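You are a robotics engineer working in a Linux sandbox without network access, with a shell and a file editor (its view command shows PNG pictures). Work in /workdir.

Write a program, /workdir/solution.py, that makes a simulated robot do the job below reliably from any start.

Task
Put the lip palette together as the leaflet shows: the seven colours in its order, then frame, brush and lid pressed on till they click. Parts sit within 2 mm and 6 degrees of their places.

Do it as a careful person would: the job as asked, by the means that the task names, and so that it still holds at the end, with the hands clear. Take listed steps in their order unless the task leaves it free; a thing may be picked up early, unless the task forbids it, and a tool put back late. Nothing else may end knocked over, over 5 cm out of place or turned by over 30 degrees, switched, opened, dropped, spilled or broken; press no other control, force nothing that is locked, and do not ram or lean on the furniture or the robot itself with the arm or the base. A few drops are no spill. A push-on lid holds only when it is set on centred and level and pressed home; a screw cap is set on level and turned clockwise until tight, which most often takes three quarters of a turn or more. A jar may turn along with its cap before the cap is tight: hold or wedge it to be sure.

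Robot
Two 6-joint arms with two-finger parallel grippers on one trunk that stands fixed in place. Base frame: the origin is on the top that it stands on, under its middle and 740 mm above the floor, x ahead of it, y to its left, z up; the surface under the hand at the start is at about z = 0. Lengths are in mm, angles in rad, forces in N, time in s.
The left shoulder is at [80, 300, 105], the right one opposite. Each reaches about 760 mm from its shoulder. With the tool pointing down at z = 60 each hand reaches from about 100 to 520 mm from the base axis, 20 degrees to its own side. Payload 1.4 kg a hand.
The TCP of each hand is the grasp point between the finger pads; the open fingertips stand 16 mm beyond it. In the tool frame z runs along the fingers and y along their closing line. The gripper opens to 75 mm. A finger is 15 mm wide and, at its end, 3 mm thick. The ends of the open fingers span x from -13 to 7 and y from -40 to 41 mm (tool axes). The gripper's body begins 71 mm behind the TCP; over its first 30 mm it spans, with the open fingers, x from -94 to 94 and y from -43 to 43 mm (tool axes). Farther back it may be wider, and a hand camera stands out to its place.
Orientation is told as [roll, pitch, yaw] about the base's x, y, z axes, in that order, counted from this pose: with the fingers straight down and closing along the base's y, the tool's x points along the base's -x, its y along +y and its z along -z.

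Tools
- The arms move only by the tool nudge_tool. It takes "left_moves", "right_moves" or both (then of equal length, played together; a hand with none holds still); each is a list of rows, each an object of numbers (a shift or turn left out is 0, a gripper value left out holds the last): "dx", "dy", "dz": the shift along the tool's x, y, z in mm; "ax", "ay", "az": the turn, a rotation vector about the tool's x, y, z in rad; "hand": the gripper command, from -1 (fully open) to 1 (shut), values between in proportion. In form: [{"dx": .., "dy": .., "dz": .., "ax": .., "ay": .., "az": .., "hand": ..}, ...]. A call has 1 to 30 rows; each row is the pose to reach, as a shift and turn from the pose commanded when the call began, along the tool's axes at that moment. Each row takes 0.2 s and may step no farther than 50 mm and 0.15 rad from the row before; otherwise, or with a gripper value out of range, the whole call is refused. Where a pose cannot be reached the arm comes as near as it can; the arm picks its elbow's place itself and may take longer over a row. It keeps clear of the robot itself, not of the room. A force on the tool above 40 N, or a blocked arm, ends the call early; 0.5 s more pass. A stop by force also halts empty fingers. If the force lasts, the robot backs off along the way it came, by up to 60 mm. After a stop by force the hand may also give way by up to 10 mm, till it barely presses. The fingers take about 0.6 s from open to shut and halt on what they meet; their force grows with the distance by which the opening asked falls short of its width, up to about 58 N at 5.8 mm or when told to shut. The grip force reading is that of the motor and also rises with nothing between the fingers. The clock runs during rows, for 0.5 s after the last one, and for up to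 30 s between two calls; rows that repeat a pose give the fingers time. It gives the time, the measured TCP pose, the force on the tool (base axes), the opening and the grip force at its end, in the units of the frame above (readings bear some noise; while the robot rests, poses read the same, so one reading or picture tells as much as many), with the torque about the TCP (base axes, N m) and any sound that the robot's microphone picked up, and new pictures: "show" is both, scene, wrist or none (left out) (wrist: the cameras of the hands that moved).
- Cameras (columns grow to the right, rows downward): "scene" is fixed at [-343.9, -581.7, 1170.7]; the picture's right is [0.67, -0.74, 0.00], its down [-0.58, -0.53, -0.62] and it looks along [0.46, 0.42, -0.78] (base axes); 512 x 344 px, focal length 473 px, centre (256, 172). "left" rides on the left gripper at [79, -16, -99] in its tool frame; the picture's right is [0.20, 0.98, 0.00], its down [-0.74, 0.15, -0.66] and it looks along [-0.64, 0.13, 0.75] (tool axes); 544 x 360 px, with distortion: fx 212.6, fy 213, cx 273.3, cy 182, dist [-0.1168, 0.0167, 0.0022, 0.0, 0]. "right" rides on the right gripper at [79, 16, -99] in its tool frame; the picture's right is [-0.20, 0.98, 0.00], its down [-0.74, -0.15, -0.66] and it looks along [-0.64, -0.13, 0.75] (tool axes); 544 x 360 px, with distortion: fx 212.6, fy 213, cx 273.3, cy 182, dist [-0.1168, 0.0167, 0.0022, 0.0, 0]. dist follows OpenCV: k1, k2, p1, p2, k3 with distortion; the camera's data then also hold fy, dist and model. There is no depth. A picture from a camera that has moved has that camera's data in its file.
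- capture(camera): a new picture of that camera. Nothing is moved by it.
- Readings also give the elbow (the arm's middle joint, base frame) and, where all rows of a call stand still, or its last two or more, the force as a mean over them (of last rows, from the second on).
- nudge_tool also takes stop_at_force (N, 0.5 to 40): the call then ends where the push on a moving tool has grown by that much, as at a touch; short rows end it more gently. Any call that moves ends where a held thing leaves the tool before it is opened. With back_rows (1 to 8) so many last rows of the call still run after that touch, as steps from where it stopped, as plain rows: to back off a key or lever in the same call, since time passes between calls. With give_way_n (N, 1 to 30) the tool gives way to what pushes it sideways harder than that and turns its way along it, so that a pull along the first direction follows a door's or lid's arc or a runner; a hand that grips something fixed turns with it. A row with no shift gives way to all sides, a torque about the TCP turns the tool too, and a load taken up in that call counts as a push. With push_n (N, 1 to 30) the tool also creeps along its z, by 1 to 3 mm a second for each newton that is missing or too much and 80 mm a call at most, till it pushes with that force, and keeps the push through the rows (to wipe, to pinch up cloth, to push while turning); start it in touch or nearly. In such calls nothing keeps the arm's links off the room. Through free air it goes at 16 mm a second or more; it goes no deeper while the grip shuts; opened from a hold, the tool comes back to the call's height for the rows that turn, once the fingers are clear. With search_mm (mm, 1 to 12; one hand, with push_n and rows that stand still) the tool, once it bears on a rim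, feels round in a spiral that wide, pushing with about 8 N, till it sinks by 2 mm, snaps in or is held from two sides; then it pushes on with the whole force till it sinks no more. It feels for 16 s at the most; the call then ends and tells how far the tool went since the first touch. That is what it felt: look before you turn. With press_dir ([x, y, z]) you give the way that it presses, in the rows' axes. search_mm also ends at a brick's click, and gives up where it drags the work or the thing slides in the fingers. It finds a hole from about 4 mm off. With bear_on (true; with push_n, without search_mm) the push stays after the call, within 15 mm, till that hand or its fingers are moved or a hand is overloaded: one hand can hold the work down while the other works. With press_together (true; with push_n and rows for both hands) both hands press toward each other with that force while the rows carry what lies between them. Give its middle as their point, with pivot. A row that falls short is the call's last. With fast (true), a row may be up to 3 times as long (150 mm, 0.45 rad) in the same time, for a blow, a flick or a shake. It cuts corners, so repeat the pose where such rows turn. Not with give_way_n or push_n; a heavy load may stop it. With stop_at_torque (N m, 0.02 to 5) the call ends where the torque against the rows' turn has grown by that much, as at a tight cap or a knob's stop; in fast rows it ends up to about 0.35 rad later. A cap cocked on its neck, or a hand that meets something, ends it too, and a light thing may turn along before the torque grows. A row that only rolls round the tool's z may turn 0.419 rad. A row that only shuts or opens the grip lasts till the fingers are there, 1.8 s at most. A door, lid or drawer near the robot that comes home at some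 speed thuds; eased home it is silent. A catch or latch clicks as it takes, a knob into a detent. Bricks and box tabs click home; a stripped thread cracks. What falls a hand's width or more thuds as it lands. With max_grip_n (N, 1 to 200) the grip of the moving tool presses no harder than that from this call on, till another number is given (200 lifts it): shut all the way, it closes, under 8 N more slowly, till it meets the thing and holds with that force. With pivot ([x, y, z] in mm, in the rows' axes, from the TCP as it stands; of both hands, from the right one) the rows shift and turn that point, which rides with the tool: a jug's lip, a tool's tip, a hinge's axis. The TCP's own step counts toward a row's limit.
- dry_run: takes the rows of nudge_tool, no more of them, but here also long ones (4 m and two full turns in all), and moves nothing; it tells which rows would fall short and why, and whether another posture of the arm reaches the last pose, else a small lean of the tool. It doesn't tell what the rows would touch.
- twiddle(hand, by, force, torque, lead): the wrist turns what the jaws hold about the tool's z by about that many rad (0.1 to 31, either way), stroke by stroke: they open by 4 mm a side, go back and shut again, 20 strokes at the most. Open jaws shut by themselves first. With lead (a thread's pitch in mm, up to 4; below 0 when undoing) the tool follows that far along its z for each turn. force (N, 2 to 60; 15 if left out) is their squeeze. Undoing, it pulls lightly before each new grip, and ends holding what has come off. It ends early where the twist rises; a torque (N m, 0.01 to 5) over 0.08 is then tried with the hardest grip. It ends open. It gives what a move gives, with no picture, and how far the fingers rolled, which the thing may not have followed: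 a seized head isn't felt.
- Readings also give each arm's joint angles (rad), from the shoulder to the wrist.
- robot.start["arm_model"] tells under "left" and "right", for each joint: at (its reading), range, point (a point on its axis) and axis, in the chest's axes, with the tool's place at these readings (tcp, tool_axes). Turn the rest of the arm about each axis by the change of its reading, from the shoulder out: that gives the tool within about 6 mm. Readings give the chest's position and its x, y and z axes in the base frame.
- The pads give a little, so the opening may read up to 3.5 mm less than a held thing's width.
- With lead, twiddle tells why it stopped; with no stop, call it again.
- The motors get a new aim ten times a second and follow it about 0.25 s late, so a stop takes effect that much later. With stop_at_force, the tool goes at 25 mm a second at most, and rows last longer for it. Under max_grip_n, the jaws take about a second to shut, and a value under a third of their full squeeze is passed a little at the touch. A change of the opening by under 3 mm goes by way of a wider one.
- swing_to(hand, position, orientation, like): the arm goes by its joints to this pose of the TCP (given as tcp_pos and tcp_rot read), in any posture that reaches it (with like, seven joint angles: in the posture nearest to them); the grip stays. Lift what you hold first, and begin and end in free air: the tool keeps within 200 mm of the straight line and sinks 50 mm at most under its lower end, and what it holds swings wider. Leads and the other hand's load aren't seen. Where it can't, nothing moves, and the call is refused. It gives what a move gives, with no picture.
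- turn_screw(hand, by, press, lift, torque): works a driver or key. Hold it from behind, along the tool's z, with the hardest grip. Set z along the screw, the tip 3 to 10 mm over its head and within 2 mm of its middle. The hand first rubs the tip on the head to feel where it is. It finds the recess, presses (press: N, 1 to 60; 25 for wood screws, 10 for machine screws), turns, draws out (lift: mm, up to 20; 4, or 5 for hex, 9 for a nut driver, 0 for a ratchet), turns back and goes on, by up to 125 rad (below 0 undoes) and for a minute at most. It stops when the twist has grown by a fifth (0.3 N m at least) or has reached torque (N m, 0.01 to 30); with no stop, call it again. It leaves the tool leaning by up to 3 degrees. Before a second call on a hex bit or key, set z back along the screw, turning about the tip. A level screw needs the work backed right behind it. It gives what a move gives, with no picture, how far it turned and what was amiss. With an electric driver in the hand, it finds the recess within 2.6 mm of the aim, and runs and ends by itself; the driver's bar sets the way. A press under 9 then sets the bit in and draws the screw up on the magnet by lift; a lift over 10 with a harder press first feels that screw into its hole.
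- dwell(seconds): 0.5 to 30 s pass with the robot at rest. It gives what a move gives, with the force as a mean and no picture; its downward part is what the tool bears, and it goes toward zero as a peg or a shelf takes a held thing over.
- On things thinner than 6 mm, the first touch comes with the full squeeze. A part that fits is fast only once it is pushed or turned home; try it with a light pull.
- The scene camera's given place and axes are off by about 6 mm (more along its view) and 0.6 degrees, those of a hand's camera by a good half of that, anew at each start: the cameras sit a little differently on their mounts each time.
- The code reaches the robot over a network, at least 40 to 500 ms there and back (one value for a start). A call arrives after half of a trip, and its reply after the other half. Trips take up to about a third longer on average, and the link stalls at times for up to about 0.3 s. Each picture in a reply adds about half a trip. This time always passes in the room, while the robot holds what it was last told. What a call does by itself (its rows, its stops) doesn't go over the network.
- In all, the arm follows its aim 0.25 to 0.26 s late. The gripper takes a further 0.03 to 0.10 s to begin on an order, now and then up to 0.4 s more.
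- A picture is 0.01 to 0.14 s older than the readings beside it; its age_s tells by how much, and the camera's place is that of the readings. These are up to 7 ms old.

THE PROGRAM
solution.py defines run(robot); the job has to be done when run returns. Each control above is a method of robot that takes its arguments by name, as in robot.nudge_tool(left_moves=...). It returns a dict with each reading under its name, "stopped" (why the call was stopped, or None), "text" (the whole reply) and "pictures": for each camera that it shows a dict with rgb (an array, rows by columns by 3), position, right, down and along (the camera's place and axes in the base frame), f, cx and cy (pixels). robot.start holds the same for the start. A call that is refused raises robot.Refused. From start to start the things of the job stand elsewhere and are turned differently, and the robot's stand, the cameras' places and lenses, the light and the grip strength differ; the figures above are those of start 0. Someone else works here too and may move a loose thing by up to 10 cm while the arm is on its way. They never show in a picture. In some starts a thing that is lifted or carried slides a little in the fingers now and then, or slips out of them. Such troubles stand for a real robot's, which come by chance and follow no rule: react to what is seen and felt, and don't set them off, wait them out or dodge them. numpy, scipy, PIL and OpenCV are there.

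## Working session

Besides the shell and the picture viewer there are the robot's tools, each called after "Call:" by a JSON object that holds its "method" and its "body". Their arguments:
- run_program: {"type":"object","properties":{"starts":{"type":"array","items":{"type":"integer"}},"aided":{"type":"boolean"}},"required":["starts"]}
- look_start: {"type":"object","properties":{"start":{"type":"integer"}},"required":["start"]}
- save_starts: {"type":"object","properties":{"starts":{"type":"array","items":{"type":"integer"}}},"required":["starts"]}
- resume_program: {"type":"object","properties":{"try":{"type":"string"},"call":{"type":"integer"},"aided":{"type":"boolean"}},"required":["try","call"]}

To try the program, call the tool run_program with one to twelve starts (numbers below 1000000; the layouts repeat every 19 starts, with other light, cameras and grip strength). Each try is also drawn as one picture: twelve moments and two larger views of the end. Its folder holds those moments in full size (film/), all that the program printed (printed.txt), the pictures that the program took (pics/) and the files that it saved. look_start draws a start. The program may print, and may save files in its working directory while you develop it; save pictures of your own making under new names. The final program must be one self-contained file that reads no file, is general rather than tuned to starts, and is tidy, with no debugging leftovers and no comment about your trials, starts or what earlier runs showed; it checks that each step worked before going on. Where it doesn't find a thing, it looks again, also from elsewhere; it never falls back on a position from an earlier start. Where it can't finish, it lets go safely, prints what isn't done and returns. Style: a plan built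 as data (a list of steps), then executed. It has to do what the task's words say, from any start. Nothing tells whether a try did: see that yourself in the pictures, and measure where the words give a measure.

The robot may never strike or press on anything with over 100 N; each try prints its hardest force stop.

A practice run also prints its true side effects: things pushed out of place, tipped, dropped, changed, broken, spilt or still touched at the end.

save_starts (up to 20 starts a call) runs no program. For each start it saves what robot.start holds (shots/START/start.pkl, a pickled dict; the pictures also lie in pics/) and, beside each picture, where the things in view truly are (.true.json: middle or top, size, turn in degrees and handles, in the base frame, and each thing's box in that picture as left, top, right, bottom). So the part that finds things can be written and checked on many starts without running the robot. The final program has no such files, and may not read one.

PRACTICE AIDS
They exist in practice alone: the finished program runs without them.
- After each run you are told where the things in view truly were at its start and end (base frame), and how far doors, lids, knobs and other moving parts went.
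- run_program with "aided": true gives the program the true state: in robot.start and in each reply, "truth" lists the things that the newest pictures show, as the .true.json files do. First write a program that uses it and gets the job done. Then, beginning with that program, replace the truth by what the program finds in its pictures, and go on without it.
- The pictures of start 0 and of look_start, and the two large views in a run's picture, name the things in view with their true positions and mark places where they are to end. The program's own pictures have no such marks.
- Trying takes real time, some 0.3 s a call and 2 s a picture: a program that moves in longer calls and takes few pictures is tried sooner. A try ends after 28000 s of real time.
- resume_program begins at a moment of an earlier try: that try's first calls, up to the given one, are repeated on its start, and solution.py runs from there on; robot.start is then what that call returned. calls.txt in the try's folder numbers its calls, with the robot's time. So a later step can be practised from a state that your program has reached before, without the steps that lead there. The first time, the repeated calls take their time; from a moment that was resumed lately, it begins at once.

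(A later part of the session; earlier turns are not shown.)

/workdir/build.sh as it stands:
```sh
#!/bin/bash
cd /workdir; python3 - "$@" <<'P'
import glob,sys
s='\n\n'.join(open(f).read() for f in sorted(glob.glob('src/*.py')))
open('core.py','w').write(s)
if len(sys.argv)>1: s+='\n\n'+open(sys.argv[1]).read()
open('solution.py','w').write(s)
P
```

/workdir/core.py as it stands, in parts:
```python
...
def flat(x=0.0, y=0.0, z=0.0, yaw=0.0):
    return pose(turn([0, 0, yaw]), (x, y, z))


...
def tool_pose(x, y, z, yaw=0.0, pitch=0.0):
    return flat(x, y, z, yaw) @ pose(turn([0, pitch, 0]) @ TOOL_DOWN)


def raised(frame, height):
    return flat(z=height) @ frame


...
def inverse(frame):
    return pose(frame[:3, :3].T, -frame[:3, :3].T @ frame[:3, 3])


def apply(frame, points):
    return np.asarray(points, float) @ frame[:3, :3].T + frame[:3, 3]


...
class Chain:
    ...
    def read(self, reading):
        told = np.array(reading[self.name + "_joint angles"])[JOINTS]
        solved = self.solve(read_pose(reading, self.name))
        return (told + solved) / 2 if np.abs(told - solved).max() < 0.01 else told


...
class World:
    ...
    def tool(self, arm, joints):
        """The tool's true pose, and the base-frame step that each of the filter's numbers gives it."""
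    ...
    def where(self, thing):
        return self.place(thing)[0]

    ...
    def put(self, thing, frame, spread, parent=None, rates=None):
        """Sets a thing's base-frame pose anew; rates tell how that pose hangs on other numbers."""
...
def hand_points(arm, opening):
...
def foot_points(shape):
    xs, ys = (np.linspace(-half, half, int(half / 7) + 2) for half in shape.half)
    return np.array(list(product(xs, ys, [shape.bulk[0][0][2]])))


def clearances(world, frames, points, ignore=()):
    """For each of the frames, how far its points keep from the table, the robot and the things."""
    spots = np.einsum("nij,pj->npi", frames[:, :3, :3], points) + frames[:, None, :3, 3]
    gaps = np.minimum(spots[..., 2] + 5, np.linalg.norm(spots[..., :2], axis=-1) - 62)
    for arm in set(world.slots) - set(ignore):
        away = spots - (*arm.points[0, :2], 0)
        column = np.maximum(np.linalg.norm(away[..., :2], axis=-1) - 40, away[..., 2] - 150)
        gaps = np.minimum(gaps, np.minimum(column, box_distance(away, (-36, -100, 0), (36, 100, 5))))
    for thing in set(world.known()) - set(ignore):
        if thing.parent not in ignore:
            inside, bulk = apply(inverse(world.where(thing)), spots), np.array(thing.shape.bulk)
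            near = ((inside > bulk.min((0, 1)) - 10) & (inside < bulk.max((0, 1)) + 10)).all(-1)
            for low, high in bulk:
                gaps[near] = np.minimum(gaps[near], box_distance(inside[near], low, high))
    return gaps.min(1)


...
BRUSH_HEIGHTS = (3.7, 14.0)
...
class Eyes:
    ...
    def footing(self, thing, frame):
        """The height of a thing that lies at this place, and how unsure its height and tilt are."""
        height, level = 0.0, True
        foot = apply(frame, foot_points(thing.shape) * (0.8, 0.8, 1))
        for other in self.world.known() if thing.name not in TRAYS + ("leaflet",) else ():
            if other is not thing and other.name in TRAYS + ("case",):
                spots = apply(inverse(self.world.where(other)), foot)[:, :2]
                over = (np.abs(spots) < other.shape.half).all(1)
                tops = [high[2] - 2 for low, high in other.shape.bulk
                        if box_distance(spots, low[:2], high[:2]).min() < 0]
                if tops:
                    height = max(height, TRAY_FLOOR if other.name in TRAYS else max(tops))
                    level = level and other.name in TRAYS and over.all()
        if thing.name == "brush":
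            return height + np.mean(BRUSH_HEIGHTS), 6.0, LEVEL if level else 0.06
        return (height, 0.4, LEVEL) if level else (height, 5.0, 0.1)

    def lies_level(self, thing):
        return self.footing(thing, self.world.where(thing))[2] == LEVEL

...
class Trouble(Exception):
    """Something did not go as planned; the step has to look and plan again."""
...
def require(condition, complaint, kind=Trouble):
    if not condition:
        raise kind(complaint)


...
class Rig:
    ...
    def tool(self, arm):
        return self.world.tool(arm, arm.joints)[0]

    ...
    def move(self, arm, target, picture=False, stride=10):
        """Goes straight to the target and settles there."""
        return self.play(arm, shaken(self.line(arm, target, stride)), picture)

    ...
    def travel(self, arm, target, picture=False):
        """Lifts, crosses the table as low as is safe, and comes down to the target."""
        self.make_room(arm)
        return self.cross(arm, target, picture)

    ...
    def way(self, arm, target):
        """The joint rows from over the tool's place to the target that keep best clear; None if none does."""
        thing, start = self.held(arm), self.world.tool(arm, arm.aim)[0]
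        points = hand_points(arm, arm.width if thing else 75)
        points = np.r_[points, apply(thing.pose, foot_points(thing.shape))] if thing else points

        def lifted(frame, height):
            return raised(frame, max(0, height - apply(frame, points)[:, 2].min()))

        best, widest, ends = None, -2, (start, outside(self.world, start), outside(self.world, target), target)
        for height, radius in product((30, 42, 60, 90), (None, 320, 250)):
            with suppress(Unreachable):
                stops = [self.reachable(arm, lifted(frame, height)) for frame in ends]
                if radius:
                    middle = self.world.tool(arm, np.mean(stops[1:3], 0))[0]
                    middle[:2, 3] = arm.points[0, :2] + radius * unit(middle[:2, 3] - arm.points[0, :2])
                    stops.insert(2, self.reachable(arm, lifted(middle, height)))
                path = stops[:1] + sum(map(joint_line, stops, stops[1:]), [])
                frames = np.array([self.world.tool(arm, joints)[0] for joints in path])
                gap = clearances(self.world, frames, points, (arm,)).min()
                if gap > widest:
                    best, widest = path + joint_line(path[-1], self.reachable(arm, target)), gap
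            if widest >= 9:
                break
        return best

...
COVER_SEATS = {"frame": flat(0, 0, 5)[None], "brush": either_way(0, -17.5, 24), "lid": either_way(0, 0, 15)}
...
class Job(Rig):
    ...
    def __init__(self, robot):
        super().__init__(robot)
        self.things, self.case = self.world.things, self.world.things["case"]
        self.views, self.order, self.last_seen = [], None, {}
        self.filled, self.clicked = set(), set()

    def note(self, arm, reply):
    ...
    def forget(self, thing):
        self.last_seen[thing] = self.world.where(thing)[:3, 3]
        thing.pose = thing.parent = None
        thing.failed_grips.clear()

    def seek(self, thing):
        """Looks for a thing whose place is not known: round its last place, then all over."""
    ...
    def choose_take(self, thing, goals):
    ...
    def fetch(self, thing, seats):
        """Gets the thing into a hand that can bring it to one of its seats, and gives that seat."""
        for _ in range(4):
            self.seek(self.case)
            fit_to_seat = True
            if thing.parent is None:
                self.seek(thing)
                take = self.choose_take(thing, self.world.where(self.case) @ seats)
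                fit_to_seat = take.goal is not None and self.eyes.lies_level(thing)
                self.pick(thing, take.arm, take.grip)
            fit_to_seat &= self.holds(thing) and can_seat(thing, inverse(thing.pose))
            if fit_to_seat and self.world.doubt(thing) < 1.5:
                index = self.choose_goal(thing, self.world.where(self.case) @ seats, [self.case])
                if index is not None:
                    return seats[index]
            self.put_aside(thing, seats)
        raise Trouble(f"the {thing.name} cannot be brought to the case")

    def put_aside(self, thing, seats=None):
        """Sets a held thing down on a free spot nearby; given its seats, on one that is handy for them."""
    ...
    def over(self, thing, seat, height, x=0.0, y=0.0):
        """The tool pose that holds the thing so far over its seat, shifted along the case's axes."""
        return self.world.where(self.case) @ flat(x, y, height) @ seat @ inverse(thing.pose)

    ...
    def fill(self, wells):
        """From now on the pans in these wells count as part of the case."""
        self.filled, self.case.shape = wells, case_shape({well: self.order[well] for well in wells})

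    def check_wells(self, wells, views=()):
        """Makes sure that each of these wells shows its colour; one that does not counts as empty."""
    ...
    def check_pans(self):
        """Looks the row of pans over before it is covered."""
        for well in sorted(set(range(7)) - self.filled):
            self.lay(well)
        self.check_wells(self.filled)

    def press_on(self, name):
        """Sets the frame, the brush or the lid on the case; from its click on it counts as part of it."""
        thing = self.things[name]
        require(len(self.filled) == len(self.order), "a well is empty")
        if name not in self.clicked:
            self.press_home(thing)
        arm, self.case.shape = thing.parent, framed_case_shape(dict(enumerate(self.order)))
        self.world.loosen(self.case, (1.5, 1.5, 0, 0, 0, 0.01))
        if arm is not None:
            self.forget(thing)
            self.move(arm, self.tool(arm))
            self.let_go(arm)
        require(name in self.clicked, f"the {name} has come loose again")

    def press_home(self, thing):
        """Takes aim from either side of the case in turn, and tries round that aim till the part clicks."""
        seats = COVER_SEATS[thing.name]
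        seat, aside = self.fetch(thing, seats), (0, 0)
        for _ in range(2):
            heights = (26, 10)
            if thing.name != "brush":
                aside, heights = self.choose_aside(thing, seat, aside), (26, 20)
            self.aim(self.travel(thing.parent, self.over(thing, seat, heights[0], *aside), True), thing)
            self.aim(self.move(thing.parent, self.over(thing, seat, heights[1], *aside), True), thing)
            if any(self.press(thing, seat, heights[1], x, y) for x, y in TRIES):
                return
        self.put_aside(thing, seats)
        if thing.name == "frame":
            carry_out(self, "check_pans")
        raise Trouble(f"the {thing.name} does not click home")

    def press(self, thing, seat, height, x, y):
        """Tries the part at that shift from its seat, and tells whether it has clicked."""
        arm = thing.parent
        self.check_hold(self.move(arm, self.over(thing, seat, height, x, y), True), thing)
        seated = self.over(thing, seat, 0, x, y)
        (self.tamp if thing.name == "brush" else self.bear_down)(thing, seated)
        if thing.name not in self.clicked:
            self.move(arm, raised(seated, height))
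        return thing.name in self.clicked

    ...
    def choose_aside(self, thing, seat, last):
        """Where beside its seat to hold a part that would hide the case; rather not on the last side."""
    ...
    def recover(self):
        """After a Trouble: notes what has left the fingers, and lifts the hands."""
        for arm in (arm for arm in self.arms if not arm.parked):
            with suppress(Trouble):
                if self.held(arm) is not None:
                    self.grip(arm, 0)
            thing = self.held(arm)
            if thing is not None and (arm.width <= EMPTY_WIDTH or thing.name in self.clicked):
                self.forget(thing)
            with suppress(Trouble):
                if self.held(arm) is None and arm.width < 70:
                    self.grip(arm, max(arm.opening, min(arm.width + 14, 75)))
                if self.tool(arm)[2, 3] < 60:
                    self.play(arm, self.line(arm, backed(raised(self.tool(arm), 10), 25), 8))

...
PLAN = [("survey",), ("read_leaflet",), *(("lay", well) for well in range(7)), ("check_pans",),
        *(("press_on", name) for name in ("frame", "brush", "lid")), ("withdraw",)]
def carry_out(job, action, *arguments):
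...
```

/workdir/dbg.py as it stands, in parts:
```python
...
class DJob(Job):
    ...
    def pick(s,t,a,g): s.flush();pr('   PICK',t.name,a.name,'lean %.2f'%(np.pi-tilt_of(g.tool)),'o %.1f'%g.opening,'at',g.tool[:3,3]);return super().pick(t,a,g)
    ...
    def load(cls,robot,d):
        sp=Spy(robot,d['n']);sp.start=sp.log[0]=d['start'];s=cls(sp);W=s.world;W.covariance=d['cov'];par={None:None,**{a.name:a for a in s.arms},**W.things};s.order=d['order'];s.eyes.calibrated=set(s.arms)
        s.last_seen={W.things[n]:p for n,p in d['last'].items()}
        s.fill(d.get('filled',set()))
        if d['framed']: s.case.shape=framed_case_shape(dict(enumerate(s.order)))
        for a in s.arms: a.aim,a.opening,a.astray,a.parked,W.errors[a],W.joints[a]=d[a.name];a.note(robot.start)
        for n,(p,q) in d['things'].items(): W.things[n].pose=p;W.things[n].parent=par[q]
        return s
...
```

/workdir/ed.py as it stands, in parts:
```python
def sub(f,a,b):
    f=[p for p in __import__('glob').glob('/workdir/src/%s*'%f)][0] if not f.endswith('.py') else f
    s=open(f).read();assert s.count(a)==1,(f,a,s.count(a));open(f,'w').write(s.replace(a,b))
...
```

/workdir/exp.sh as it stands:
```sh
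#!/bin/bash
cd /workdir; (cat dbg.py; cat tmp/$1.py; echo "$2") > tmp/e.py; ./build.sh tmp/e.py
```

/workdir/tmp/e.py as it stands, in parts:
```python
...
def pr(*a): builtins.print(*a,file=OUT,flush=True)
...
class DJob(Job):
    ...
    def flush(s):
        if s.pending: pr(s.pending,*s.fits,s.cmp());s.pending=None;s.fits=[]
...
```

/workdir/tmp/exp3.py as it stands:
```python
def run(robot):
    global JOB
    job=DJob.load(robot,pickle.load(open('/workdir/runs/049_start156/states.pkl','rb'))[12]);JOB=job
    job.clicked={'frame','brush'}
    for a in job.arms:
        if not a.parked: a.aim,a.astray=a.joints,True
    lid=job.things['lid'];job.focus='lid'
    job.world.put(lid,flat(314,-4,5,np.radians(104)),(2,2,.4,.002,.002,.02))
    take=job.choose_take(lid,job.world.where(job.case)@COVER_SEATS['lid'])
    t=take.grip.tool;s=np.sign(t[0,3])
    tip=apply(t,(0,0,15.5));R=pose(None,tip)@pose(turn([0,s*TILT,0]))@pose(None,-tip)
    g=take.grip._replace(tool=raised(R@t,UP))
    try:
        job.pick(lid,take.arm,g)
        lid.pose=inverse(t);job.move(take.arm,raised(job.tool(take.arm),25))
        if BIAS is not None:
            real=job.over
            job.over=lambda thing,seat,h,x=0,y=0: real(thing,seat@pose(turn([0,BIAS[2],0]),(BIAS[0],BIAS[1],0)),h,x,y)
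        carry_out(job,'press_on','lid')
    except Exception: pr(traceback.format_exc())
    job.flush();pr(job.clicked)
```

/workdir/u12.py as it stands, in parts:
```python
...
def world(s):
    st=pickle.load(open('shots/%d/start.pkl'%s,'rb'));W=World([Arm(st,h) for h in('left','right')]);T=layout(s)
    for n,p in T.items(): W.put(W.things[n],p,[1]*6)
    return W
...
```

```bash
cd /workdir && cat ed.py && python3 - <<'E'
from ed import sub
sub('50','''def clearances(world, frames''','''def sagged(points):
    """Where points of a held part, in the tool's axes, may get to if a long part tips in the fingers."""
    return points + np.outer(np.maximum(np.abs(points[:, 0]) - 15, 0), (0, 0, 0.16))


def clearances(world, frames''')
sub('60','''        points = hand_points(arm, arm.width if thing else 75)
        points = np.r_[points, apply(thing.pose, foot_points(thing.shape))] if thing else points

        def lifted(frame, height):
            return raised(frame, max(0, height - apply(frame, points)[:, 2].min()))
''','''        hand = hand_points(arm, arm.width if thing else 75)
        load = apply(thing.pose, foot_points(thing.shape)) if thing else hand[:0]

        def lifted(frame, height):
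            return raised(frame, max(0, height - apply(frame, np.r_[hand, load])[:, 2].min()))
''')
sub('60','product((30, 42, 60, 90), (None','product((30, 42, 56, 70, 90), (None')
sub('60','gap = clearances(self.world, frames, points, (arm,)).min()','gap = clearances(self.world, frames, np.r_[hand, sagged(load)], (arm,)).min()')
sub('55','return height + np.mean(BRUSH_HEIGHTS), 6.0','return min(height, 15) + np.mean(BRUSH_HEIGHTS), 6.0')
sub('70','''        self.filled, self.clicked = set(), set()
''','''        self.filled, self.clicked, self.pans_checked = set(), set(), False
''')
sub('70','''        self.check_wells(self.filled)

    def press_on(self, name):
        """Sets the frame, the brush or the lid on the case; from its click on it counts as part of it."""
        thing = self.things[name]
        require(len(self.filled) == len(self.order), "a well is empty")
        if name not in self.clicked:
            self.press_home(thing)
''','''        self.check_wells(self.filled)
        self.pans_checked = True

    def ready_for(self, thing):
        """Whether what a cover part is to shut in is known to sit right."""
        return {"frame": self.pans_checked, "lid": "brush" in self.clicked}.get(thing.name, True)

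    def go_back(self, thing):
        """Gets a cover part out of the way, and does the step before its own once more."""
        seats = COVER_SEATS[thing.name]
        self.seek(self.case)
        self.seek(thing)
        if thing.parent is None and not self.eyes.lies_level(thing):
            take = self.choose_take(thing, self.world.where(self.case) @ seats)
            self.pick(thing, take.arm, take.grip)
        if thing.parent is not None:
            self.put_aside(thing, seats)
        carry_out(self, *PLAN[PLAN.index(("press_on", thing.name)) - 1])
        require(self.ready_for(thing), f"the case is not ready for the {thing.name}")

    def press_on(self, name):
        """Sets the frame, the brush or the lid on the case; from its click on it counts as part of it."""
        thing = self.things[name]
        if name not in self.clicked:
            if not self.ready_for(thing):
                self.go_back(thing)
            self.press_home(thing)
''')
sub('70','self.choose_aside(thing, seat, aside), (26, 20)','self.choose_aside(thing, seat, aside), (33, 28)')
sub('70','''        self.put_aside(thing, seats)
        if thing.name == "frame":
            carry_out(self, "check_pans")
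        raise Trouble(f"the {thing.name} does not click home")''','''        self.pans_checked = False
        self.put_aside(thing, seats)
        raise Trouble(f"the {thing.name} does not click home")''')
sub('70','''        seated = self.over(thing, seat, 0, x, y)
''','''        require(self.ready_for(thing), f"a catch has let go under the {thing.name}")
        seated = self.over(thing, seat, 0, x, y)
''')
sub('70','''thing.name in self.clicked):
                self.forget(thing)
''','''thing.name in self.clicked):
                self.forget(thing)
                self.pans_checked = False
''')
s=open('dbg.py').read()
s=s.replace("s.fill(d.get('filled',set()))","s.fill(d.get('filled',set()));s.pans_checked=len(s.filled)==7")
open('dbg.py','w').write(s)
E
./exp.sh exp3 "TILT=0.12;UP=11;BIAS=None"
```

```text
def sub(f,a,b):
    f=[p for p in __import__('glob').glob('/workdir/src/%s*'%f)][0] if not f.endswith('.py') else f
    s=open(f).read();assert s.count(a)==1,(f,a,s.count(a));open(f,'w').write(s.replace(a,b))
def between(f,a,b,new):
    f=[p for p in __import__('glob').glob('/workdir/src/%s*'%f)][0] if not f.endswith('.py') else f
    s=open(f).read();assert s.count(a)==1,(f,a,s.count(a));i=s.index(a);j=s.index(b,i+1) if b else len(s);open(f,'w').write(s[:i]+new+s[j:])
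```

Call:
{"method": "resume_program", "body": {"try": "041_start156", "call": 147, "aided": true}}

```text
start 156: the program ran to its end; ended at 553 s after 21 calls; force stops 0; side effects: none; picture: runs/055_start156/film.png
truly, at the start (base frame, mm): palette case middle [315.0, 270.0, 5.0], turned -90.0 degrees; beige colour pan middle [395.0, 492.0, 12.0], turned 169.0 degrees; gold colour pan middle [159.0, 465.0, 7.0], turned 146.0 degrees; orange colour pan middle [189.0, 391.0, 7.0], turned 144.0 degrees; pink colour pan middle [392.0, 304.0, 7.0], turned 167.0 degrees; red colour pan middle [377.0, 377.0, 7.0], turned -22.0 degrees; purple colour pan middle [213.0, 679.0, 7.0], turned -54.0 degrees; brown colour pan middle [168.0, 334.0, 7.0], turned 172.0 degrees; palette frame middle [169.0, 152.0, 10.0], turned 41.0 degrees; lip brush middle [386.0, 13.0, 19.0], turned -76.0 degrees; clear palette lid middle [314.0, -4.0, 13.0], turned -76.0 degrees; refill tray middle [345.0, 535.0, 5.0], turned -90.0 degrees; cover tray middle [300.0, -7.0, 10.0], turned -76.0 degrees
truly, at the end (base frame, mm): palette case middle [315.0, 270.0, 5.0], turned -90.0 degrees; beige colour pan middle [320.0, 351.0, 12.0], turned 90.0 degrees; gold colour pan middle [321.0, 324.0, 12.0], turned -90.0 degrees; orange colour pan middle [320.0, 297.0, 12.0], turned -90.0 degrees; pink colour pan middle [320.0, 270.0, 12.0], turned 90.0 degrees; red colour pan middle [320.0, 243.0, 12.0], turned 90.0 degrees; purple colour pan middle [320.0, 216.0, 12.0], turned 90.0 degrees; brown colour pan middle [321.0, 189.0, 12.0], turned -90.0 degrees; palette frame middle [315.0, 270.0, 15.0], turned -90.0 degrees; lip brush middle [297.0, 270.0, 24.0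], turned 90.0 degrees; clear palette lid middle [315.0, 270.0, 24.0], turned 90.0 degrees; cover tray middle [300.0, -7.0, 10.0], turned -76.0 degrees; palette leaflet middle [586.0, 336.0, 133.0], turned -89.0 degrees; refill tray middle [345.0, 535.0, 5.0], turned -90.0 degrees
```

```bash
cd /workdir && tail -n +10 $(ls -d runs/*/ | tail -1)out.txt | cut -c1-190; ./exp.sh exp3 "TILT=0.12;UP=11;BIAS=None;sagged=lambda p:p"
```

```text
152 l nu [307.4  22.   81.5] Fz-1 w58  | T [314  -1  50] -76 t1 d [-1.   0.6 14.3] 0.0
   ALLOWS left [248.2 249.1  54.8] lean 0.00 (0,) True
154 l nu [274.9 208.2  80.6] Fz0 w58  | T [286 225  36] 56 t7 inC [ 45. -29.] z[36.0, 78.0] dC [-0.2  0.5 24.8] 0.5
155 l nuP [246.7 249.7  66.1] Fz-1 w58  lid:0.45/52/m8 ~lid:0.80/72/m227 SLID[  1.2   0.3 -12.5   1.   -6.6  -0.1] cas:0.62/115 | T [246 271  22] 90 t6 inC [ -1. -69.] z[22.0, 62.0] dC [ 1.1
156 l nuP [248.9 245.7  71.3] Fz-0 w58  lid:0.81/73 cas:0.58/119 | T [249 269  41] 90 t1 inC [  1. -66.] z[41.0, 59.0] dC [ 0.1 -0.6  0.5] 0.0
157 l nuP [314.8 246.5  71.7] Fz-1 w58  lid:0.68/74 | T [314 271  41] 91 t1 inC [-1. -1.] z[41.0, 60.0] dC [ 0.7 -0.7  0.4] -0.8
158 l nu [316.1 245.7  46.5] Fz2 w58  | T [315 270  16] 90 t1 inC [0. 0.] z[16.0, 35.0] dC [0.7 0.2 0.1] -0.3
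159 l nu [316.  245.8  45.7] Fz4 w58  | T [315 270  16] 90 t0 inC [0. 0.] z[16.0, 33.0] dC [ 0.6  0.4 -0.8] -0.3
160 l nu [315.7 245.6  45. ] Fz10 w58  | T [315 270  16] 90 t0 inC [0. 0.] z[16.0, 33.0] dC [ 0.9  0.2 -1.5] -0.4
161 l nu [315.3 245.5  43.6] Fz14 w58  heard: snap | T [315 270  15] 90 t0 inC [0. 0.] z[15.0, 32.0]
162 l nu [315.3 245.6  44.6] Fz1 w58  | T [315 270  15] 90 t0 inC [0. 0.] z[15.0, 32.0]
163 l nu [315.6 245.6  44.6] Fz0 w71  | T [315 270  15] 90 t0 inC [0. 0.] z[15.0, 32.0]
164 l nuP [315.3 245.7  72.9] Fz-0 w71  | T [315 270  15] 90 t0 inC [0. 0.] z[15.0, 32.0]
{'brush', 'lid', 'frame'}
```

Call:
{"method": "resume_program", "body": {"try": "041_start156", "call": 147, "aided": true}}

```text
start 156: the program ran to its end; ended at 553 s after 21 calls; force stops 0; side effects: none; picture: runs/056_start156/film.png
truly, at the start (base frame, mm): palette case middle [315.0, 270.0, 5.0], turned -90.0 degrees; beige colour pan middle [395.0, 492.0, 12.0], turned 169.0 degrees; gold colour pan middle [159.0, 465.0, 7.0], turned 146.0 degrees; orange colour pan middle [189.0, 391.0, 7.0], turned 144.0 degrees; pink colour pan middle [392.0, 304.0, 7.0], turned 167.0 degrees; red colour pan middle [377.0, 377.0, 7.0], turned -22.0 degrees; purple colour pan middle [213.0, 679.0, 7.0], turned -54.0 degrees; brown colour pan middle [168.0, 334.0, 7.0], turned 172.0 degrees; palette frame middle [169.0, 152.0, 10.0], turned 41.0 degrees; lip brush middle [386.0, 13.0, 19.0], turned -76.0 degrees; clear palette lid middle [314.0, -4.0, 13.0], turned -76.0 degrees; refill tray middle [345.0, 535.0, 5.0], turned -90.0 degrees; cover tray middle [300.0, -7.0, 10.0], turned -76.0 degrees
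truly, at the end (base frame, mm): palette case middle [315.0, 270.0, 5.0], turned -90.0 degrees; beige colour pan middle [320.0, 351.0, 12.0], turned 90.0 degrees; gold colour pan middle [320.0, 324.0, 12.0], turned -90.0 degrees; orange colour pan middle [320.0, 297.0, 12.0], turned -90.0 degrees; pink colour pan middle [320.0, 270.0, 12.0], turned 90.0 degrees; red colour pan middle [320.0, 243.0, 12.0], turned 90.0 degrees; purple colour pan middle [320.0, 216.0, 12.0], turned 90.0 degrees; brown colour pan middle [321.0, 188.0, 12.0], turned -90.0 degrees; palette frame middle [315.0, 270.0, 15.0], turned -90.0 degrees; lip brush middle [297.0, 270.0, 24.0], turned 90.0 degrees; clear palette lid middle [315.0, 270.0, 24.0], turned 90.0 degrees; cover tray middle [300.0, -7.0, 10.0], turned -76.0 degrees; palette leaflet middle [586.0, 336.0, 133.0], turned -89.0 degrees; refill tray middle [345.0, 535.0, 5.0], turned -90.0 degrees
```

```bash
cd /workdir && tail -n +10 $(ls -d runs/*/ | tail -1)out.txt | grep -v "^[0-9]* [lr] nu \[.*w[0-9]*  |" | cut -c1-170 | head -90; cp tmp/sol_v2.py solution.py
```

```text
   ALLOWS left [248.3 249.   54.8] lean 0.00 (0,) True
155 l nuP [247.  250.1  66.3] Fz-0 w58  lid:0.42/50/m10 ~lid:0.81/72/m252 SLID[  1.8   0.3 -13.1   1.3  -6.7   0.1] cas:0.62/114 | T [246 271  22] 90 t6 inC [ -1. -69.] z
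156 l nuP [248.8 246.1  72.3] Fz-2 w58  lid:0.82/72 cas:0.59/121 | T [248 269  41] 90 t1 inC [  1. -67.] z[41.0, 60.0] dC [ 0.1 -0.4  0.8] -0.2
157 l nuP [314.8 246.8  72. ] Fz-1 w58  lid:0.67/74 | T [314 270  41] 90 t1 inC [ 0. -1.] z[41.0, 60.0] dC [ 0.  -1.   0.2] 0.1
161 l nu [315.2 245.8  44.2] Fz13 w58  heard: snap | T [315 270  15] 90 t0 inC [0. 0.] z[15.0, 32.0]
164 l nuP [314.6 246.4  73.5] Fz-0 w71  | T [315 270  15] 90 t0 inC [0. 0.] z[15.0, 32.0]
{'lid', 'frame', 'brush'}
```

```bash
cd /workdir && python3 - <<'E'
s=open('tmp/exp3.py').read()
s=s.replace("        if BIAS is not None:","        global sagged;keep=sagged;sagged=lambda p:p;job.travel(take.arm,job.over(lid,COVER_SEATS['lid'][1],24,0,-67));sagged=keep\n        if BIAS is not None:")
open('tmp/exp4.py','w').write(s)
E
./exp.sh exp4 "TILT=0.12;UP=11;BIAS=None"
```

```text
(no output)
```

Call:
{"method": "resume_program", "body": {"try": "041_start156", "call": 147, "aided": true}}

```text
start 156: the program ran to its end; ended at 560 s after 21 calls; force stops 0; side effects: none; picture: runs/057_start156/film.png
truly, at the start (base frame, mm): palette case middle [315.0, 270.0, 5.0], turned -90.0 degrees; beige colour pan middle [395.0, 492.0, 12.0], turned 169.0 degrees; gold colour pan middle [159.0, 465.0, 7.0], turned 146.0 degrees; orange colour pan middle [189.0, 391.0, 7.0], turned 144.0 degrees; pink colour pan middle [392.0, 304.0, 7.0], turned 167.0 degrees; red colour pan middle [377.0, 377.0, 7.0], turned -22.0 degrees; purple colour pan middle [213.0, 679.0, 7.0], turned -54.0 degrees; brown colour pan middle [168.0, 334.0, 7.0], turned 172.0 degrees; palette frame middle [169.0, 152.0, 10.0], turned 41.0 degrees; lip brush middle [386.0, 13.0, 19.0], turned -76.0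 degrees; clear palette lid middle [314.0, -4.0, 13.0], turned -76.0 degrees; refill tray middle [345.0, 535.0, 5.0], turned -90.0 degrees; cover tray middle [300.0, -7.0, 10.0], turned -76.0 degrees
truly, at the end (base frame, mm): palette case middle [315.0, 270.0, 5.0], turned -90.0 degrees; beige colour pan middle [320.0, 351.0, 12.0], turned 90.0 degrees; gold colour pan middle [320.0, 324.0, 12.0], turned -90.0 degrees; orange colour pan middle [320.0, 297.0, 12.0], turned -90.0 degrees; pink colour pan middle [320.0, 270.0, 12.0], turned 90.0 degrees; red colour pan middle [320.0, 243.0, 12.0], turned 90.0 degrees; purple colour pan middle [320.0, 216.0, 12.0], turned 90.0 degrees; brown colour pan middle [320.0, 189.0, 12.0], turned -90.0 degrees; palette frame middle [315.0, 270.0, 15.0], turned -90.0 degrees; lip brush middle [297.0, 270.0, 24.0], turned 90.0 degrees; clear palette lid middle [315.0, 270.0, 24.0], turned 90.0 degrees; cover tray middle [300.0, -7.0, 10.0], turned -76.0 degrees; palette leaflet middle [586.0, 336.0, 133.0], turned -89.0 degrees; refill tray middle [345.0, 535.0, 5.0], turned -90.0 degrees
```

```bash
cd /workdir && tail -n +10 $(ls -d runs/*/ | tail -1)out.txt | grep -v "^[0-9]* [lr] nu \[.*w[0-9]*  |" | cut -c1-170 | head -90; cp tmp/sol_v2.py solution.py
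```

```text
   ALLOWS left [248.3 249.1  54.8] lean 0.00 (0,) True
156 l nuP [247.7 249.4  67.9] Fz0 w58  !lid:0.40/50 ~lid:0.81/72/m245 SLID[  1.7   0.1 -13.3   0.9  -6.3   0.2] cas:0.61/115 | T [247 270  24] 91 t6 inC [  0. -68.] z[24.
157 l nuP [248.5 246.4  73.3] Fz-0 w58  lid:0.83/72 cas:0.60/121 | T [247 269  42] 90 t1 inC [  1. -68.] z[42.0, 60.0] dC [-0.1  0.2  0.2] -0.2
158 l nuP [315.6 246.4  73.3] Fz0 w58  lid:0.71/76 | T [315 269  42] 90 t1 inC [1. 0.] z[42.0, 61.0] dC [-1.2 -0.7  0.3] 0.2
161 l nu [315.1 246.   44.8] Fz9 w58  heard: snap | T [315 270  15] 90 t0 inC [0. 0.] z[15.0, 32.0]
164 l nuP [313.4 246.1  73.1] Fz0 w71  | T [315 270  15] 90 t0 inC [0. 0.] z[15.0, 32.0]
{'frame', 'lid', 'brush'}
```

```bash
cd /workdir && python3 - <<'E'
s=open('tmp/exp4.py').read()
s=s.replace("sagged=lambda p:p;","sagged=lambda p:p;lid.pose=inverse(raised(t,-LOW));").replace(";sagged=keep",";sagged=keep;lid.pose=inverse(t)")
open('tmp/exp4.py','w').write(s)
E
./exp.sh exp4 "TILT=0.12;UP=11;BIAS=None;LOW=7"
```

```text
(no output)
```

Call:
{"method": "resume_program", "body": {"try": "041_start156", "call": 147, "aided": true}}

```text
start 156: the program ran to its end; ended at 567 s after 25 calls; force stops 0; side effects: none; picture: runs/058_start156/film.png
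truly, at the start (base frame, mm): palette case middle [315.0, 270.0, 5.0], turned -90.0 degrees; beige colour pan middle [395.0, 492.0, 12.0], turned 169.0 degrees; gold colour pan middle [159.0, 465.0, 7.0], turned 146.0 degrees; orange colour pan middle [189.0, 391.0, 7.0], turned 144.0 degrees; pink colour pan middle [392.0, 304.0, 7.0], turned 167.0 degrees; red colour pan middle [377.0, 377.0, 7.0], turned -22.0 degrees; purple colour pan middle [213.0, 679.0, 7.0], turned -54.0 degrees; brown colour pan middle [168.0, 334.0, 7.0], turned 172.0 degrees; palette frame middle [169.0, 152.0, 10.0], turned 41.0 degrees; lip brush middle [386.0, 13.0, 19.0], turned -76.0 degrees; clear palette lid middle [314.0, -4.0, 13.0], turned -76.0 degrees; refill tray middle [345.0, 535.0, 5.0], turned -90.0 degrees; cover tray middle [300.0, -7.0, 10.0], turned -76.0 degrees
truly, at the end (base frame, mm): palette case middle [306.0, 271.0, 5.0], turned -94.0 degrees; beige colour pan middle [318.0, 351.0, 12.0], turned 86.0 degrees; gold colour pan middle [316.0, 324.0, 12.0], turned -94.0 degrees; orange colour pan middle [313.0, 298.0, 12.0], turned -94.0 degrees; pink colour pan middle [311.0, 270.0, 12.0], turned 86.0 degrees; red colour pan middle [309.0, 244.0, 12.0], turned 86.0 degrees; purple colour pan middle [307.0, 217.0, 12.0], turned 86.0 degrees; brown colour pan middle [306.0, 189.0, 12.0], turned -94.0 degrees; palette frame middle [306.0, 271.0, 15.0], turned -94.0 degrees; lip brush middle [288.0, 272.0, 24.0], turned 86.0 degrees; clear palette lid middle [306.0, 271.0, 24.0], turned 86.0 degrees; cover tray middle [300.0, -7.0, 10.0], turned -76.0 degrees; palette leaflet middle [586.0, 336.0, 133.0], turned -89.0 degrees; refill tray middle [345.0,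 535.0, 5.0], turned -90.0 degrees
press_on: the case has been moved
```

```bash
cd /workdir && tail -n +9 $(ls -d runs/*/ | tail -1)out.txt | grep -v "^1[6-9][0-9] [lr] nu \[.*w[0-9]*  |" | grep -v "^2[0-9][0-9] [lr] nu \[.*w[0-9]*  |" | cut -c1-170 | head -90; cp tmp/sol_v2.py solution.py
```

```text
151 l nuP [308.2  22.1  57.8] Fz-2 w58  lid:0.78/73 | T [314  -2  27] -76 t0 d [-0.4  1.4 13.6] -0.1
152 l nu [307.8  22.4  80.8] Fz0 w58  | T [314  -1  49] -76 t1 d [-0.8  1.6 21.6] 0.1
153 l nu [262.9 287.4  54.5] Fz0 w58  | T [266 265  14] -89 t6 inC [  8.8 -39.5] z[14.0, 51.0] dC [ -4.2 -11.4  21.1] -4.9
   ALLOWS left [248.2 249.1  54.8] lean 0.00 (0,) True
155 l nu [224.2 266.1  75.4] Fz-0 w58  | T [246 267  34] 3 t5 inC [  8.2 -59.6] z[34.0, 70.0] dC [ -5.4 -10.1  21.6] -3.5
156 l nu [247.4 249.4  67.6] Fz-2 w58  | T [247 270  26] 90 t6 inC [  5.1 -58.8] z[26.0, 62.0] dC [-5.4 -9.1 21.7] -3.7
   ADOPT case v 157 q0.58 n124 m91 [315.  270.7   0.2] -> [306.4 270.6   0. ] -94.0 [306.0, 271.0, 5.0] -94.0
157 l nuP [247.3 249.4  67.1] Fz-0 w58  !lid:0.28/53 ~lid:0.71/75/m226 SLID[  1.1  -0.4 -14.1   0.3  -4.5  -0.5] !cas:0.28/117 | T [247 271  26] 90 t5 inC [  4.1 -58.9] z
>> press_on: the case has been moved
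158 l nu [247.6 249.3  67.1] Fz-2 w58  | T [247 271  26] 90 t5 inC [  4.1 -58.9] z[26.0, 62.0] dC [ 0.8 -0.5  7.6] -0.1
   ALLOWS left [238.8 252.2  66.9] lean 0.08 (0,) True
160 l nuP [238.5 253.5  79.3] Fz-0 w58  lid:0.79/75 cas:0.60/123 | T [239 277  48] 86 t1 inC [ -1.3 -67.3] z[48.0, 68.0] dC [ 0.5 -0.3  0. ] -0.1
161 l nuP [237.9 252.3  73.6] Fz-1 w58  lid:0.82/72 cas:0.61/122 | T [239 276  43] 86 t1 inC [ -0.3 -67.2] z[43.0, 62.0] dC [-0.  -0.8  0.1] -0.0
162 l nuP [303.9 248.6  72. ] Fz-1 w58  lid:0.72/75 | T [304 272  42] 86 t0 inC [-0.9 -2.1] z[42.0, 59.0] dC [-0.5  0.3 -0.6] 0.1
165 l nu [304.3 247.3  44.1] Fz10 w58  heard: snap | T [305 271  15] 86 t0 inC [ 0.1 -1. ] z[15.0, 32.0]
168 l nuP [304.6 248.   71.9] Fz-0 w71  | T [306 271  15] 86 t0 inC [0. 0.] z[15.0, 32.0]
{'lid', 'brush', 'frame'}
```

```bash
cd /workdir && sed -i "s/COVER_SEATS\['lid'\]\[1\],24/COVER_SEATS['lid'][0],26/" tmp/exp4.py; ./exp.sh exp4 "TILT=0.12;UP=11;BIAS=None;LOW=1"
```

```text
(no output)
```

Call:
{"method": "resume_program", "body": {"try": "041_start156", "call": 147, "aided": true}}

```text
start 156: the program ran to its end; ended at 554 s after 21 calls; force stops 0; side effects: none; picture: runs/059_start156/film.png
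truly, at the start (base frame, mm): palette case middle [315.0, 270.0, 5.0], turned -90.0 degrees; beige colour pan middle [395.0, 492.0, 12.0], turned 169.0 degrees; gold colour pan middle [159.0, 465.0, 7.0], turned 146.0 degrees; orange colour pan middle [189.0, 391.0, 7.0], turned 144.0 degrees; pink colour pan middle [392.0, 304.0, 7.0], turned 167.0 degrees; red colour pan middle [377.0, 377.0, 7.0], turned -22.0 degrees; purple colour pan middle [213.0, 679.0, 7.0], turned -54.0 degrees; brown colour pan middle [168.0, 334.0, 7.0], turned 172.0 degrees; palette frame middle [169.0, 152.0, 10.0], turned 41.0 degrees; lip brush middle [386.0, 13.0, 19.0], turned -76.0 degrees; clear palette lid middle [314.0, -4.0, 13.0], turned -76.0 degrees; refill tray middle [345.0, 535.0, 5.0], turned -90.0 degrees; cover tray middle [300.0, -7.0, 10.0], turned -76.0 degrees
truly, at the end (base frame, mm): palette case middle [312.0, 271.0, 5.0], turned -88.0 degrees; beige colour pan middle [315.0, 352.0, 12.0], turned 92.0 degrees; gold colour pan middle [316.0, 325.0, 12.0], turned -88.0 degrees; orange colour pan middle [316.0, 298.0, 12.0], turned -88.0 degrees; pink colour pan middle [317.0, 271.0, 12.0], turned 92.0 degrees; red colour pan middle [318.0, 244.0, 12.0], turned 92.0 degrees; purple colour pan middle [319.0, 217.0, 12.0], turned 92.0 degrees; brown colour pan middle [320.0, 190.0, 12.0], turned -88.0 degrees; palette frame middle [312.0, 271.0, 15.0], turned -88.0 degrees; lip brush middle [294.0, 270.0, 24.0], turned 92.0 degrees; clear palette lid middle [312.0, 271.0, 24.0], turned 92.0 degrees; cover tray middle [300.0, -7.0, 10.0], turned -76.0 degrees; palette leaflet middle [586.0, 336.0, 133.0], turned -89.0 degrees; refill tray middle [345.0,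 535.0, 5.0], turned -90.0 degrees
```

```bash
cd /workdir && tail -n +9 $(ls -d runs/*/ | tail -1)out.txt | grep -v "^1[6-9][0-9] [lr] nu \[.*w[0-9]*  |" | grep -v "^[23][0-9][0-9] [lr] nu \[.*w[0-9]*  |" | cut -c1-170 | head -70; cp tmp/sol_v2.py solution.py
```

```text
151 l nuP [307.9  21.6  60.2] Fz-1 w58  lid:0.79/74 | T [313  -2  29] -76 t0 d [ 0.1  0.6 14.3] -0.4
152 l nu [306.9  21.3  82.8] Fz-1 w58  | T [313  -1  50] -76 t1 d [-0.7 -0.2 16.7] -0.3
153 l nu [275.  208.   74.7] Fz-0 w58  | T [286 225  29] 57 t7 inC [ 45. -29.] z[29.0, 71.0] dC [ 0.1  0.5 27. ] -0.4
154 l nu [262.9 247.9  63.1] Fz1 w58  | T [266 268  17] 89 t8 inC [  1.4 -46.1] z[17.0, 60.0] dC [ 0.  -4.7 26.3] 2.2
   ALLOWS left [248.3 249.2  54.8] lean 0.00 (0,) True
156 l nuP [247.4 249.2  66.2] Fz-0 w58  !lid:0.30/51 ~lid:0.69/72/m253 SLID[  1.6   0.2 -13.8   1.2  -5.9  -0. ] cas:0.61/118/m10 | T [247 269  23] 90 t6 inC [ -0.2 -64. 
157 l nuP [246.3 246.4  74. ] Fz-0 w58  lid:0.83/72 cas:0.58/122 | T [244 270  43] 92 t1 inC [ -1.3 -67. ] z[43.0, 60.0] dC [ 1.1 -0.7 -0.3] -0.2
158 l nuP [313.6 247.6  73.7] Fz1 w58  lid:0.71/73 | T [311 270  42] 92 t1 inC [ 1. -0.] z[42.0, 60.0] dC [-0.7 -0.7  0.1] 0.0
159 l nu [313.4 247.7  46.9] Fz1 w58  | T [312 271  16] 92 t0 inC [0. 1.] z[16.0, 33.0] dC [ 0.4 -1.5 -0.8] -0.2
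161 l nu [313.4 247.4  45.6] Fz8 w58  heard: snap | T [312 271  15] 92 t0 inC [0. 0.] z[15.0, 32.0]
164 l nuP [312.6 247.6  74.5] Fz0 w71  | T [312 271  15] 92 t0 inC [0. 0.] z[15.0, 32.0]
{'frame', 'brush', 'lid'}
```

```bash
cd /workdir && cat > tmp/exp5.py <<'E'
def run(robot):
    global JOB
    job=DJob.load(robot,pickle.load(open('/workdir/runs/049_start156/states.pkl','rb'))[12]);JOB=job
    job.clicked={'frame','brush'}
    for a in job.arms:
        if not a.parked: a.aim,a.astray=a.joints,True
    lid=job.things['lid'];job.focus='brush';a=job.arms[0]
    job.world.put(lid,flat(314,-4,5,np.radians(104)),(2,2,.4,.002,.002,.02))
    C=job.world.where(job.case)
    try:
        a.opening=0
        job.travel(a,C@tool_pose(*WAY[0],np.pi),True)
        for w in WAY[1:]:
            if 'brush' in job.clicked or ALL: job.move(a,C@tool_pose(*w,np.pi),stride=5)
        job.move(a,raised(job.tool(a),30),True)
        take=job.choose_take(lid,job.world.where(job.case)@COVER_SEATS['lid'])
        job.pick(lid,take.arm,take.grip)
        carry_out(job,'press_on','lid')
    except Exception: pr(traceback.format_exc())
    job.flush();pr(job.clicked)
    for r in job.robot.log:
        for p in r.get('pictures',{}).values(): p['rgb']=np.asarray(p['rgb'],np.uint8)
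    pickle.dump(job.robot.log,open('log.pkl','wb'))
E
./exp.sh exp5 "WAY=[(-62,-17.5,60),(-62,-17.5,38),(-62,-17.5,30),(-62,-17.5,22)];ALL=0"
```

```text
(no output)
```

Call:
{"method": "resume_program", "body": {"try": "041_start156", "call": 147, "aided": true}}

```text
start 156: the program ran to its end; ended at 560 s after 24 calls; force stops 0; side effects: none; picture: runs/060_start156/film.png
truly, at the start (base frame, mm): palette case middle [315.0, 270.0, 5.0], turned -90.0 degrees; beige colour pan middle [395.0, 492.0, 12.0], turned 169.0 degrees; gold colour pan middle [159.0, 465.0, 7.0], turned 146.0 degrees; orange colour pan middle [189.0, 391.0, 7.0], turned 144.0 degrees; pink colour pan middle [392.0, 304.0, 7.0], turned 167.0 degrees; red colour pan middle [377.0, 377.0, 7.0], turned -22.0 degrees; purple colour pan middle [213.0, 679.0, 7.0], turned -54.0 degrees; brown colour pan middle [168.0, 334.0, 7.0], turned 172.0 degrees; palette frame middle [169.0, 152.0, 10.0], turned 41.0 degrees; lip brush middle [386.0, 13.0, 19.0], turned -76.0 degrees; clear palette lid middle [314.0, -4.0, 13.0], turned -76.0 degrees; refill tray middle [345.0, 535.0, 5.0], turned -90.0 degrees; cover tray middle [300.0, -7.0, 10.0], turned -76.0 degrees
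truly, at the end (base frame, mm): palette case middle [315.0, 270.0, 5.0], turned -90.0 degrees; beige colour pan middle [321.0, 351.0, 12.0], turned 90.0 degrees; gold colour pan middle [321.0, 324.0, 12.0], turned -90.0 degrees; orange colour pan middle [320.0, 297.0, 12.0], turned -90.0 degrees; pink colour pan middle [320.0, 270.0, 12.0], turned 90.0 degrees; red colour pan middle [320.0, 243.0, 12.0], turned 90.0 degrees; purple colour pan middle [320.0, 216.0, 12.0], turned 90.0 degrees; brown colour pan middle [320.0, 188.0, 12.0], turned -90.0 degrees; palette frame middle [315.0, 270.0, 15.0], turned -90.0 degrees; lip brush middle [297.0, 270.0, 24.0], turned 90.0 degrees; clear palette lid middle [315.0, 270.0, 24.0], turned 90.0 degrees; cover tray middle [300.0, -7.0, 10.0], turned -76.0 degrees; palette leaflet middle [586.0, 336.0, 133.0], turned -89.0 degrees; refill tray middle [345.0, 535.0, 5.0], turned -90.0 degrees
```

```bash
cd /workdir && cat $(ls -d runs/*/ | tail -1)out.txt | grep -v "^1[6-9][0-9] [lr] nu \[.*w[0-9]*  |" | grep -v "^[23][0-9][0-9] [lr] nu \[.*w[0-9]*  |" | grep -v ALLOWS | cut -c1-150 | head -70; cp tmp/sol_v2.py solution.py
```

```text
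144 l nu [299.3 272.2  72.9] Fz0 w0  | T [297 270  24] 90 t11 inC [  0. -18.] z[19.0, 29.0]
145 l sw [299.2 272.1  73.2] Fz1 w0  | T [297 270  24] 90 t11 inC [  0. -18.] z[19.0, 29.0]
146 l nuP [296.3 332.8  60.1] Fz0 w0  | T [297 270  24] 90 t11 inC [  0. -18.] z[19.0, 29.0]
147 l nu [297.  334.3  42.7] Fz4 w0  | T [297 270  24] 90 t11 inC [  0. -18.] z[19.0, 29.0]
148 l nu [297.2 333.4  42.1] Fz9 w0  | T [297 270  24] 90 t11 inC [  0. -18.] z[19.0, 29.0]
149 l nu [297.3 333.4  41.5] Fz17 w0  | T [297 270  24] 90 t11 inC [  0. -18.] z[18.0, 29.0]
150 l nuP [297.  333.4  71.8] Fz-1 w0  | T [297 270  24] 90 t11 inC [  0. -18.] z[19.0, 29.0]
   PICK lid left lean 0.00 o 73.0 at [21.2 -0.  19.5]
151 l nu [310.8  17.2  70.7] Fz0 w75  | T [297 270  24] 90 t11 inC [  0. -18.] z[19.0, 29.0]
152 l nuP [308.4  16.6  70. ] Fz-1 w75  | T [297 270  24] 90 t11 inC [  0. -18.] z[19.0, 29.0]
153 l nuP [308.7  17.7  42.2] Fz-0 w75  | T [297 270  24] 90 t11 inC [  0. -18.] z[19.0, 29.0]
154 l nu [308.   17.2  23.4] Fz0 w75  | T [297 270  24] 90 t11 inC [  0. -18.] z[19.0, 29.0]
155 l nu [308.   17.6  23.5] Fz0 w58  | T [297 270  24] 90 t11 inC [  0. -18.] z[19.0, 29.0]
156 l nuP [307.2  17.6  48.9] Fz0 w58  | T [297 270  24] 90 t11 inC [  0. -18.] z[19.0, 29.0]
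158 l nu [275.1 206.7  77.1] Fz-0 w58  | T [287 225  59] 56 t0 inC [ 45. -28.] z[59.0, 76.0] dC [-0.  -0.1 -0.9] 0.2
159 l nuP [247.8 248.5  66.5] Fz-2 w58  lid:0.52/51 ~lid:0.85/73/m52 SLID[ 1.1  0.  -5.4 -0.1 -3.9 -0.1] cas:0.60/117 | T [247 271  36] 90 t4 inC [ -1
160 l nuP [248.2 247.1  65.4] Fz0 w58  lid:0.82/73 cas:0.61/117 | T [247 270  43] 90 t0 inC [  0. -68.] z[43.0, 61.0] dC [-0.4 -0.2 -0.5] 0.0
161 l nuP [315.5 248.1  64.2] Fz-1 w58  !lid:0.29/75 ~lid:0.73/76/m62 SLID[-0.7 -0.2 -5.7 -0.5 -4.4  0.1] | T [315 271  30] 91 t4 inC [-1.  0.] z[30.0
164 l nu [315.1 245.1  39.7] Fz9 w58  heard: snap | T [315 270  15] 90 t1 inC [0. 0.] z[15.0, 32.0]
167 l nuP [315.2 246.1  68.6] Fz-1 w71  | T [315 270  15] 90 t0 inC [0. 0.] z[15.0, 32.0]
{'brush', 'lid', 'frame'}
```

```bash
cd /workdir && sed -i "s/        carry_out(job,'press_on','lid')/        job.clicked.discard('brush');job.last_seen[job.things['brush']]=apply(C,(0,-17.5,30));carry_out(job,'press_on','lid')/" tmp/exp5.py; ./exp.sh exp5 "WAY=[(-62,-17.5,60)];ALL=0"
```

```text
(no output)
```

Call:
{"method": "resume_program", "body": {"try": "041_start156", "call": 141, "aided": true}}

```text
start 156: the program ran to its end; ended at 778 s after 85 calls; force stops 0; side effects: none; picture: runs/061_start156/film.png
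truly, at the start (base frame, mm): palette case middle [315.0, 270.0, 5.0], turned -90.0 degrees; beige colour pan middle [395.0, 492.0, 12.0], turned 169.0 degrees; gold colour pan middle [159.0, 465.0, 7.0], turned 146.0 degrees; orange colour pan middle [189.0, 391.0, 7.0], turned 144.0 degrees; pink colour pan middle [392.0, 304.0, 7.0], turned 167.0 degrees; red colour pan middle [377.0, 377.0, 7.0], turned -22.0 degrees; purple colour pan middle [213.0, 679.0, 7.0], turned -54.0 degrees; brown colour pan middle [168.0, 334.0, 7.0], turned 172.0 degrees; palette frame middle [169.0, 152.0, 10.0], turned 41.0 degrees; lip brush middle [386.0, 13.0, 19.0], turned -76.0 degrees; clear palette lid middle [314.0, -4.0, 13.0], turned -76.0 degrees; refill tray middle [345.0, 535.0, 5.0], turned -90.0 degrees; cover tray middle [300.0, -7.0, 10.0], turned -76.0 degrees
truly, at the end (base frame, mm): palette case middle [353.0, 131.0, 15.0], turned -69.0 degrees; beige colour pan middle [330.0, 209.0, 14.0], turned 111.0 degrees; gold colour pan middle [339.0, 184.0, 17.0], turned -69.0 degrees; orange colour pan middle [349.0, 159.0, 20.0], turned -69.0 degrees; pink colour pan middle [358.0, 134.0, 23.0], turned 111.0 degrees; red colour pan middle [368.0, 109.0, 26.0], turned 111.0 degrees; purple colour pan middle [378.0, 84.0, 29.0], turned 111.0 degrees; brown colour pan middle [387.0, 59.0, 32.0], turned -69.0 degrees; palette frame middle [353.0, 132.0, 26.0], turned -69.0 degrees; lip brush middle [336.0, 126.0, 35.0], turned 111.0 degrees; clear palette lid middle [353.0, 133.0, 34.0], turned 111.0 degrees; cover tray middle [300.0, -8.0, 10.0], turned -76.0 degrees; palette leaflet middle [586.0, 336.0, 133.0], turned -89.0 degrees; refill tray middle [345.0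, 535.0, 5.0], turned -90.0 degrees
press_on: the brush is not where it was
press_on: the case has been moved
press_on: the case is not where it was
```

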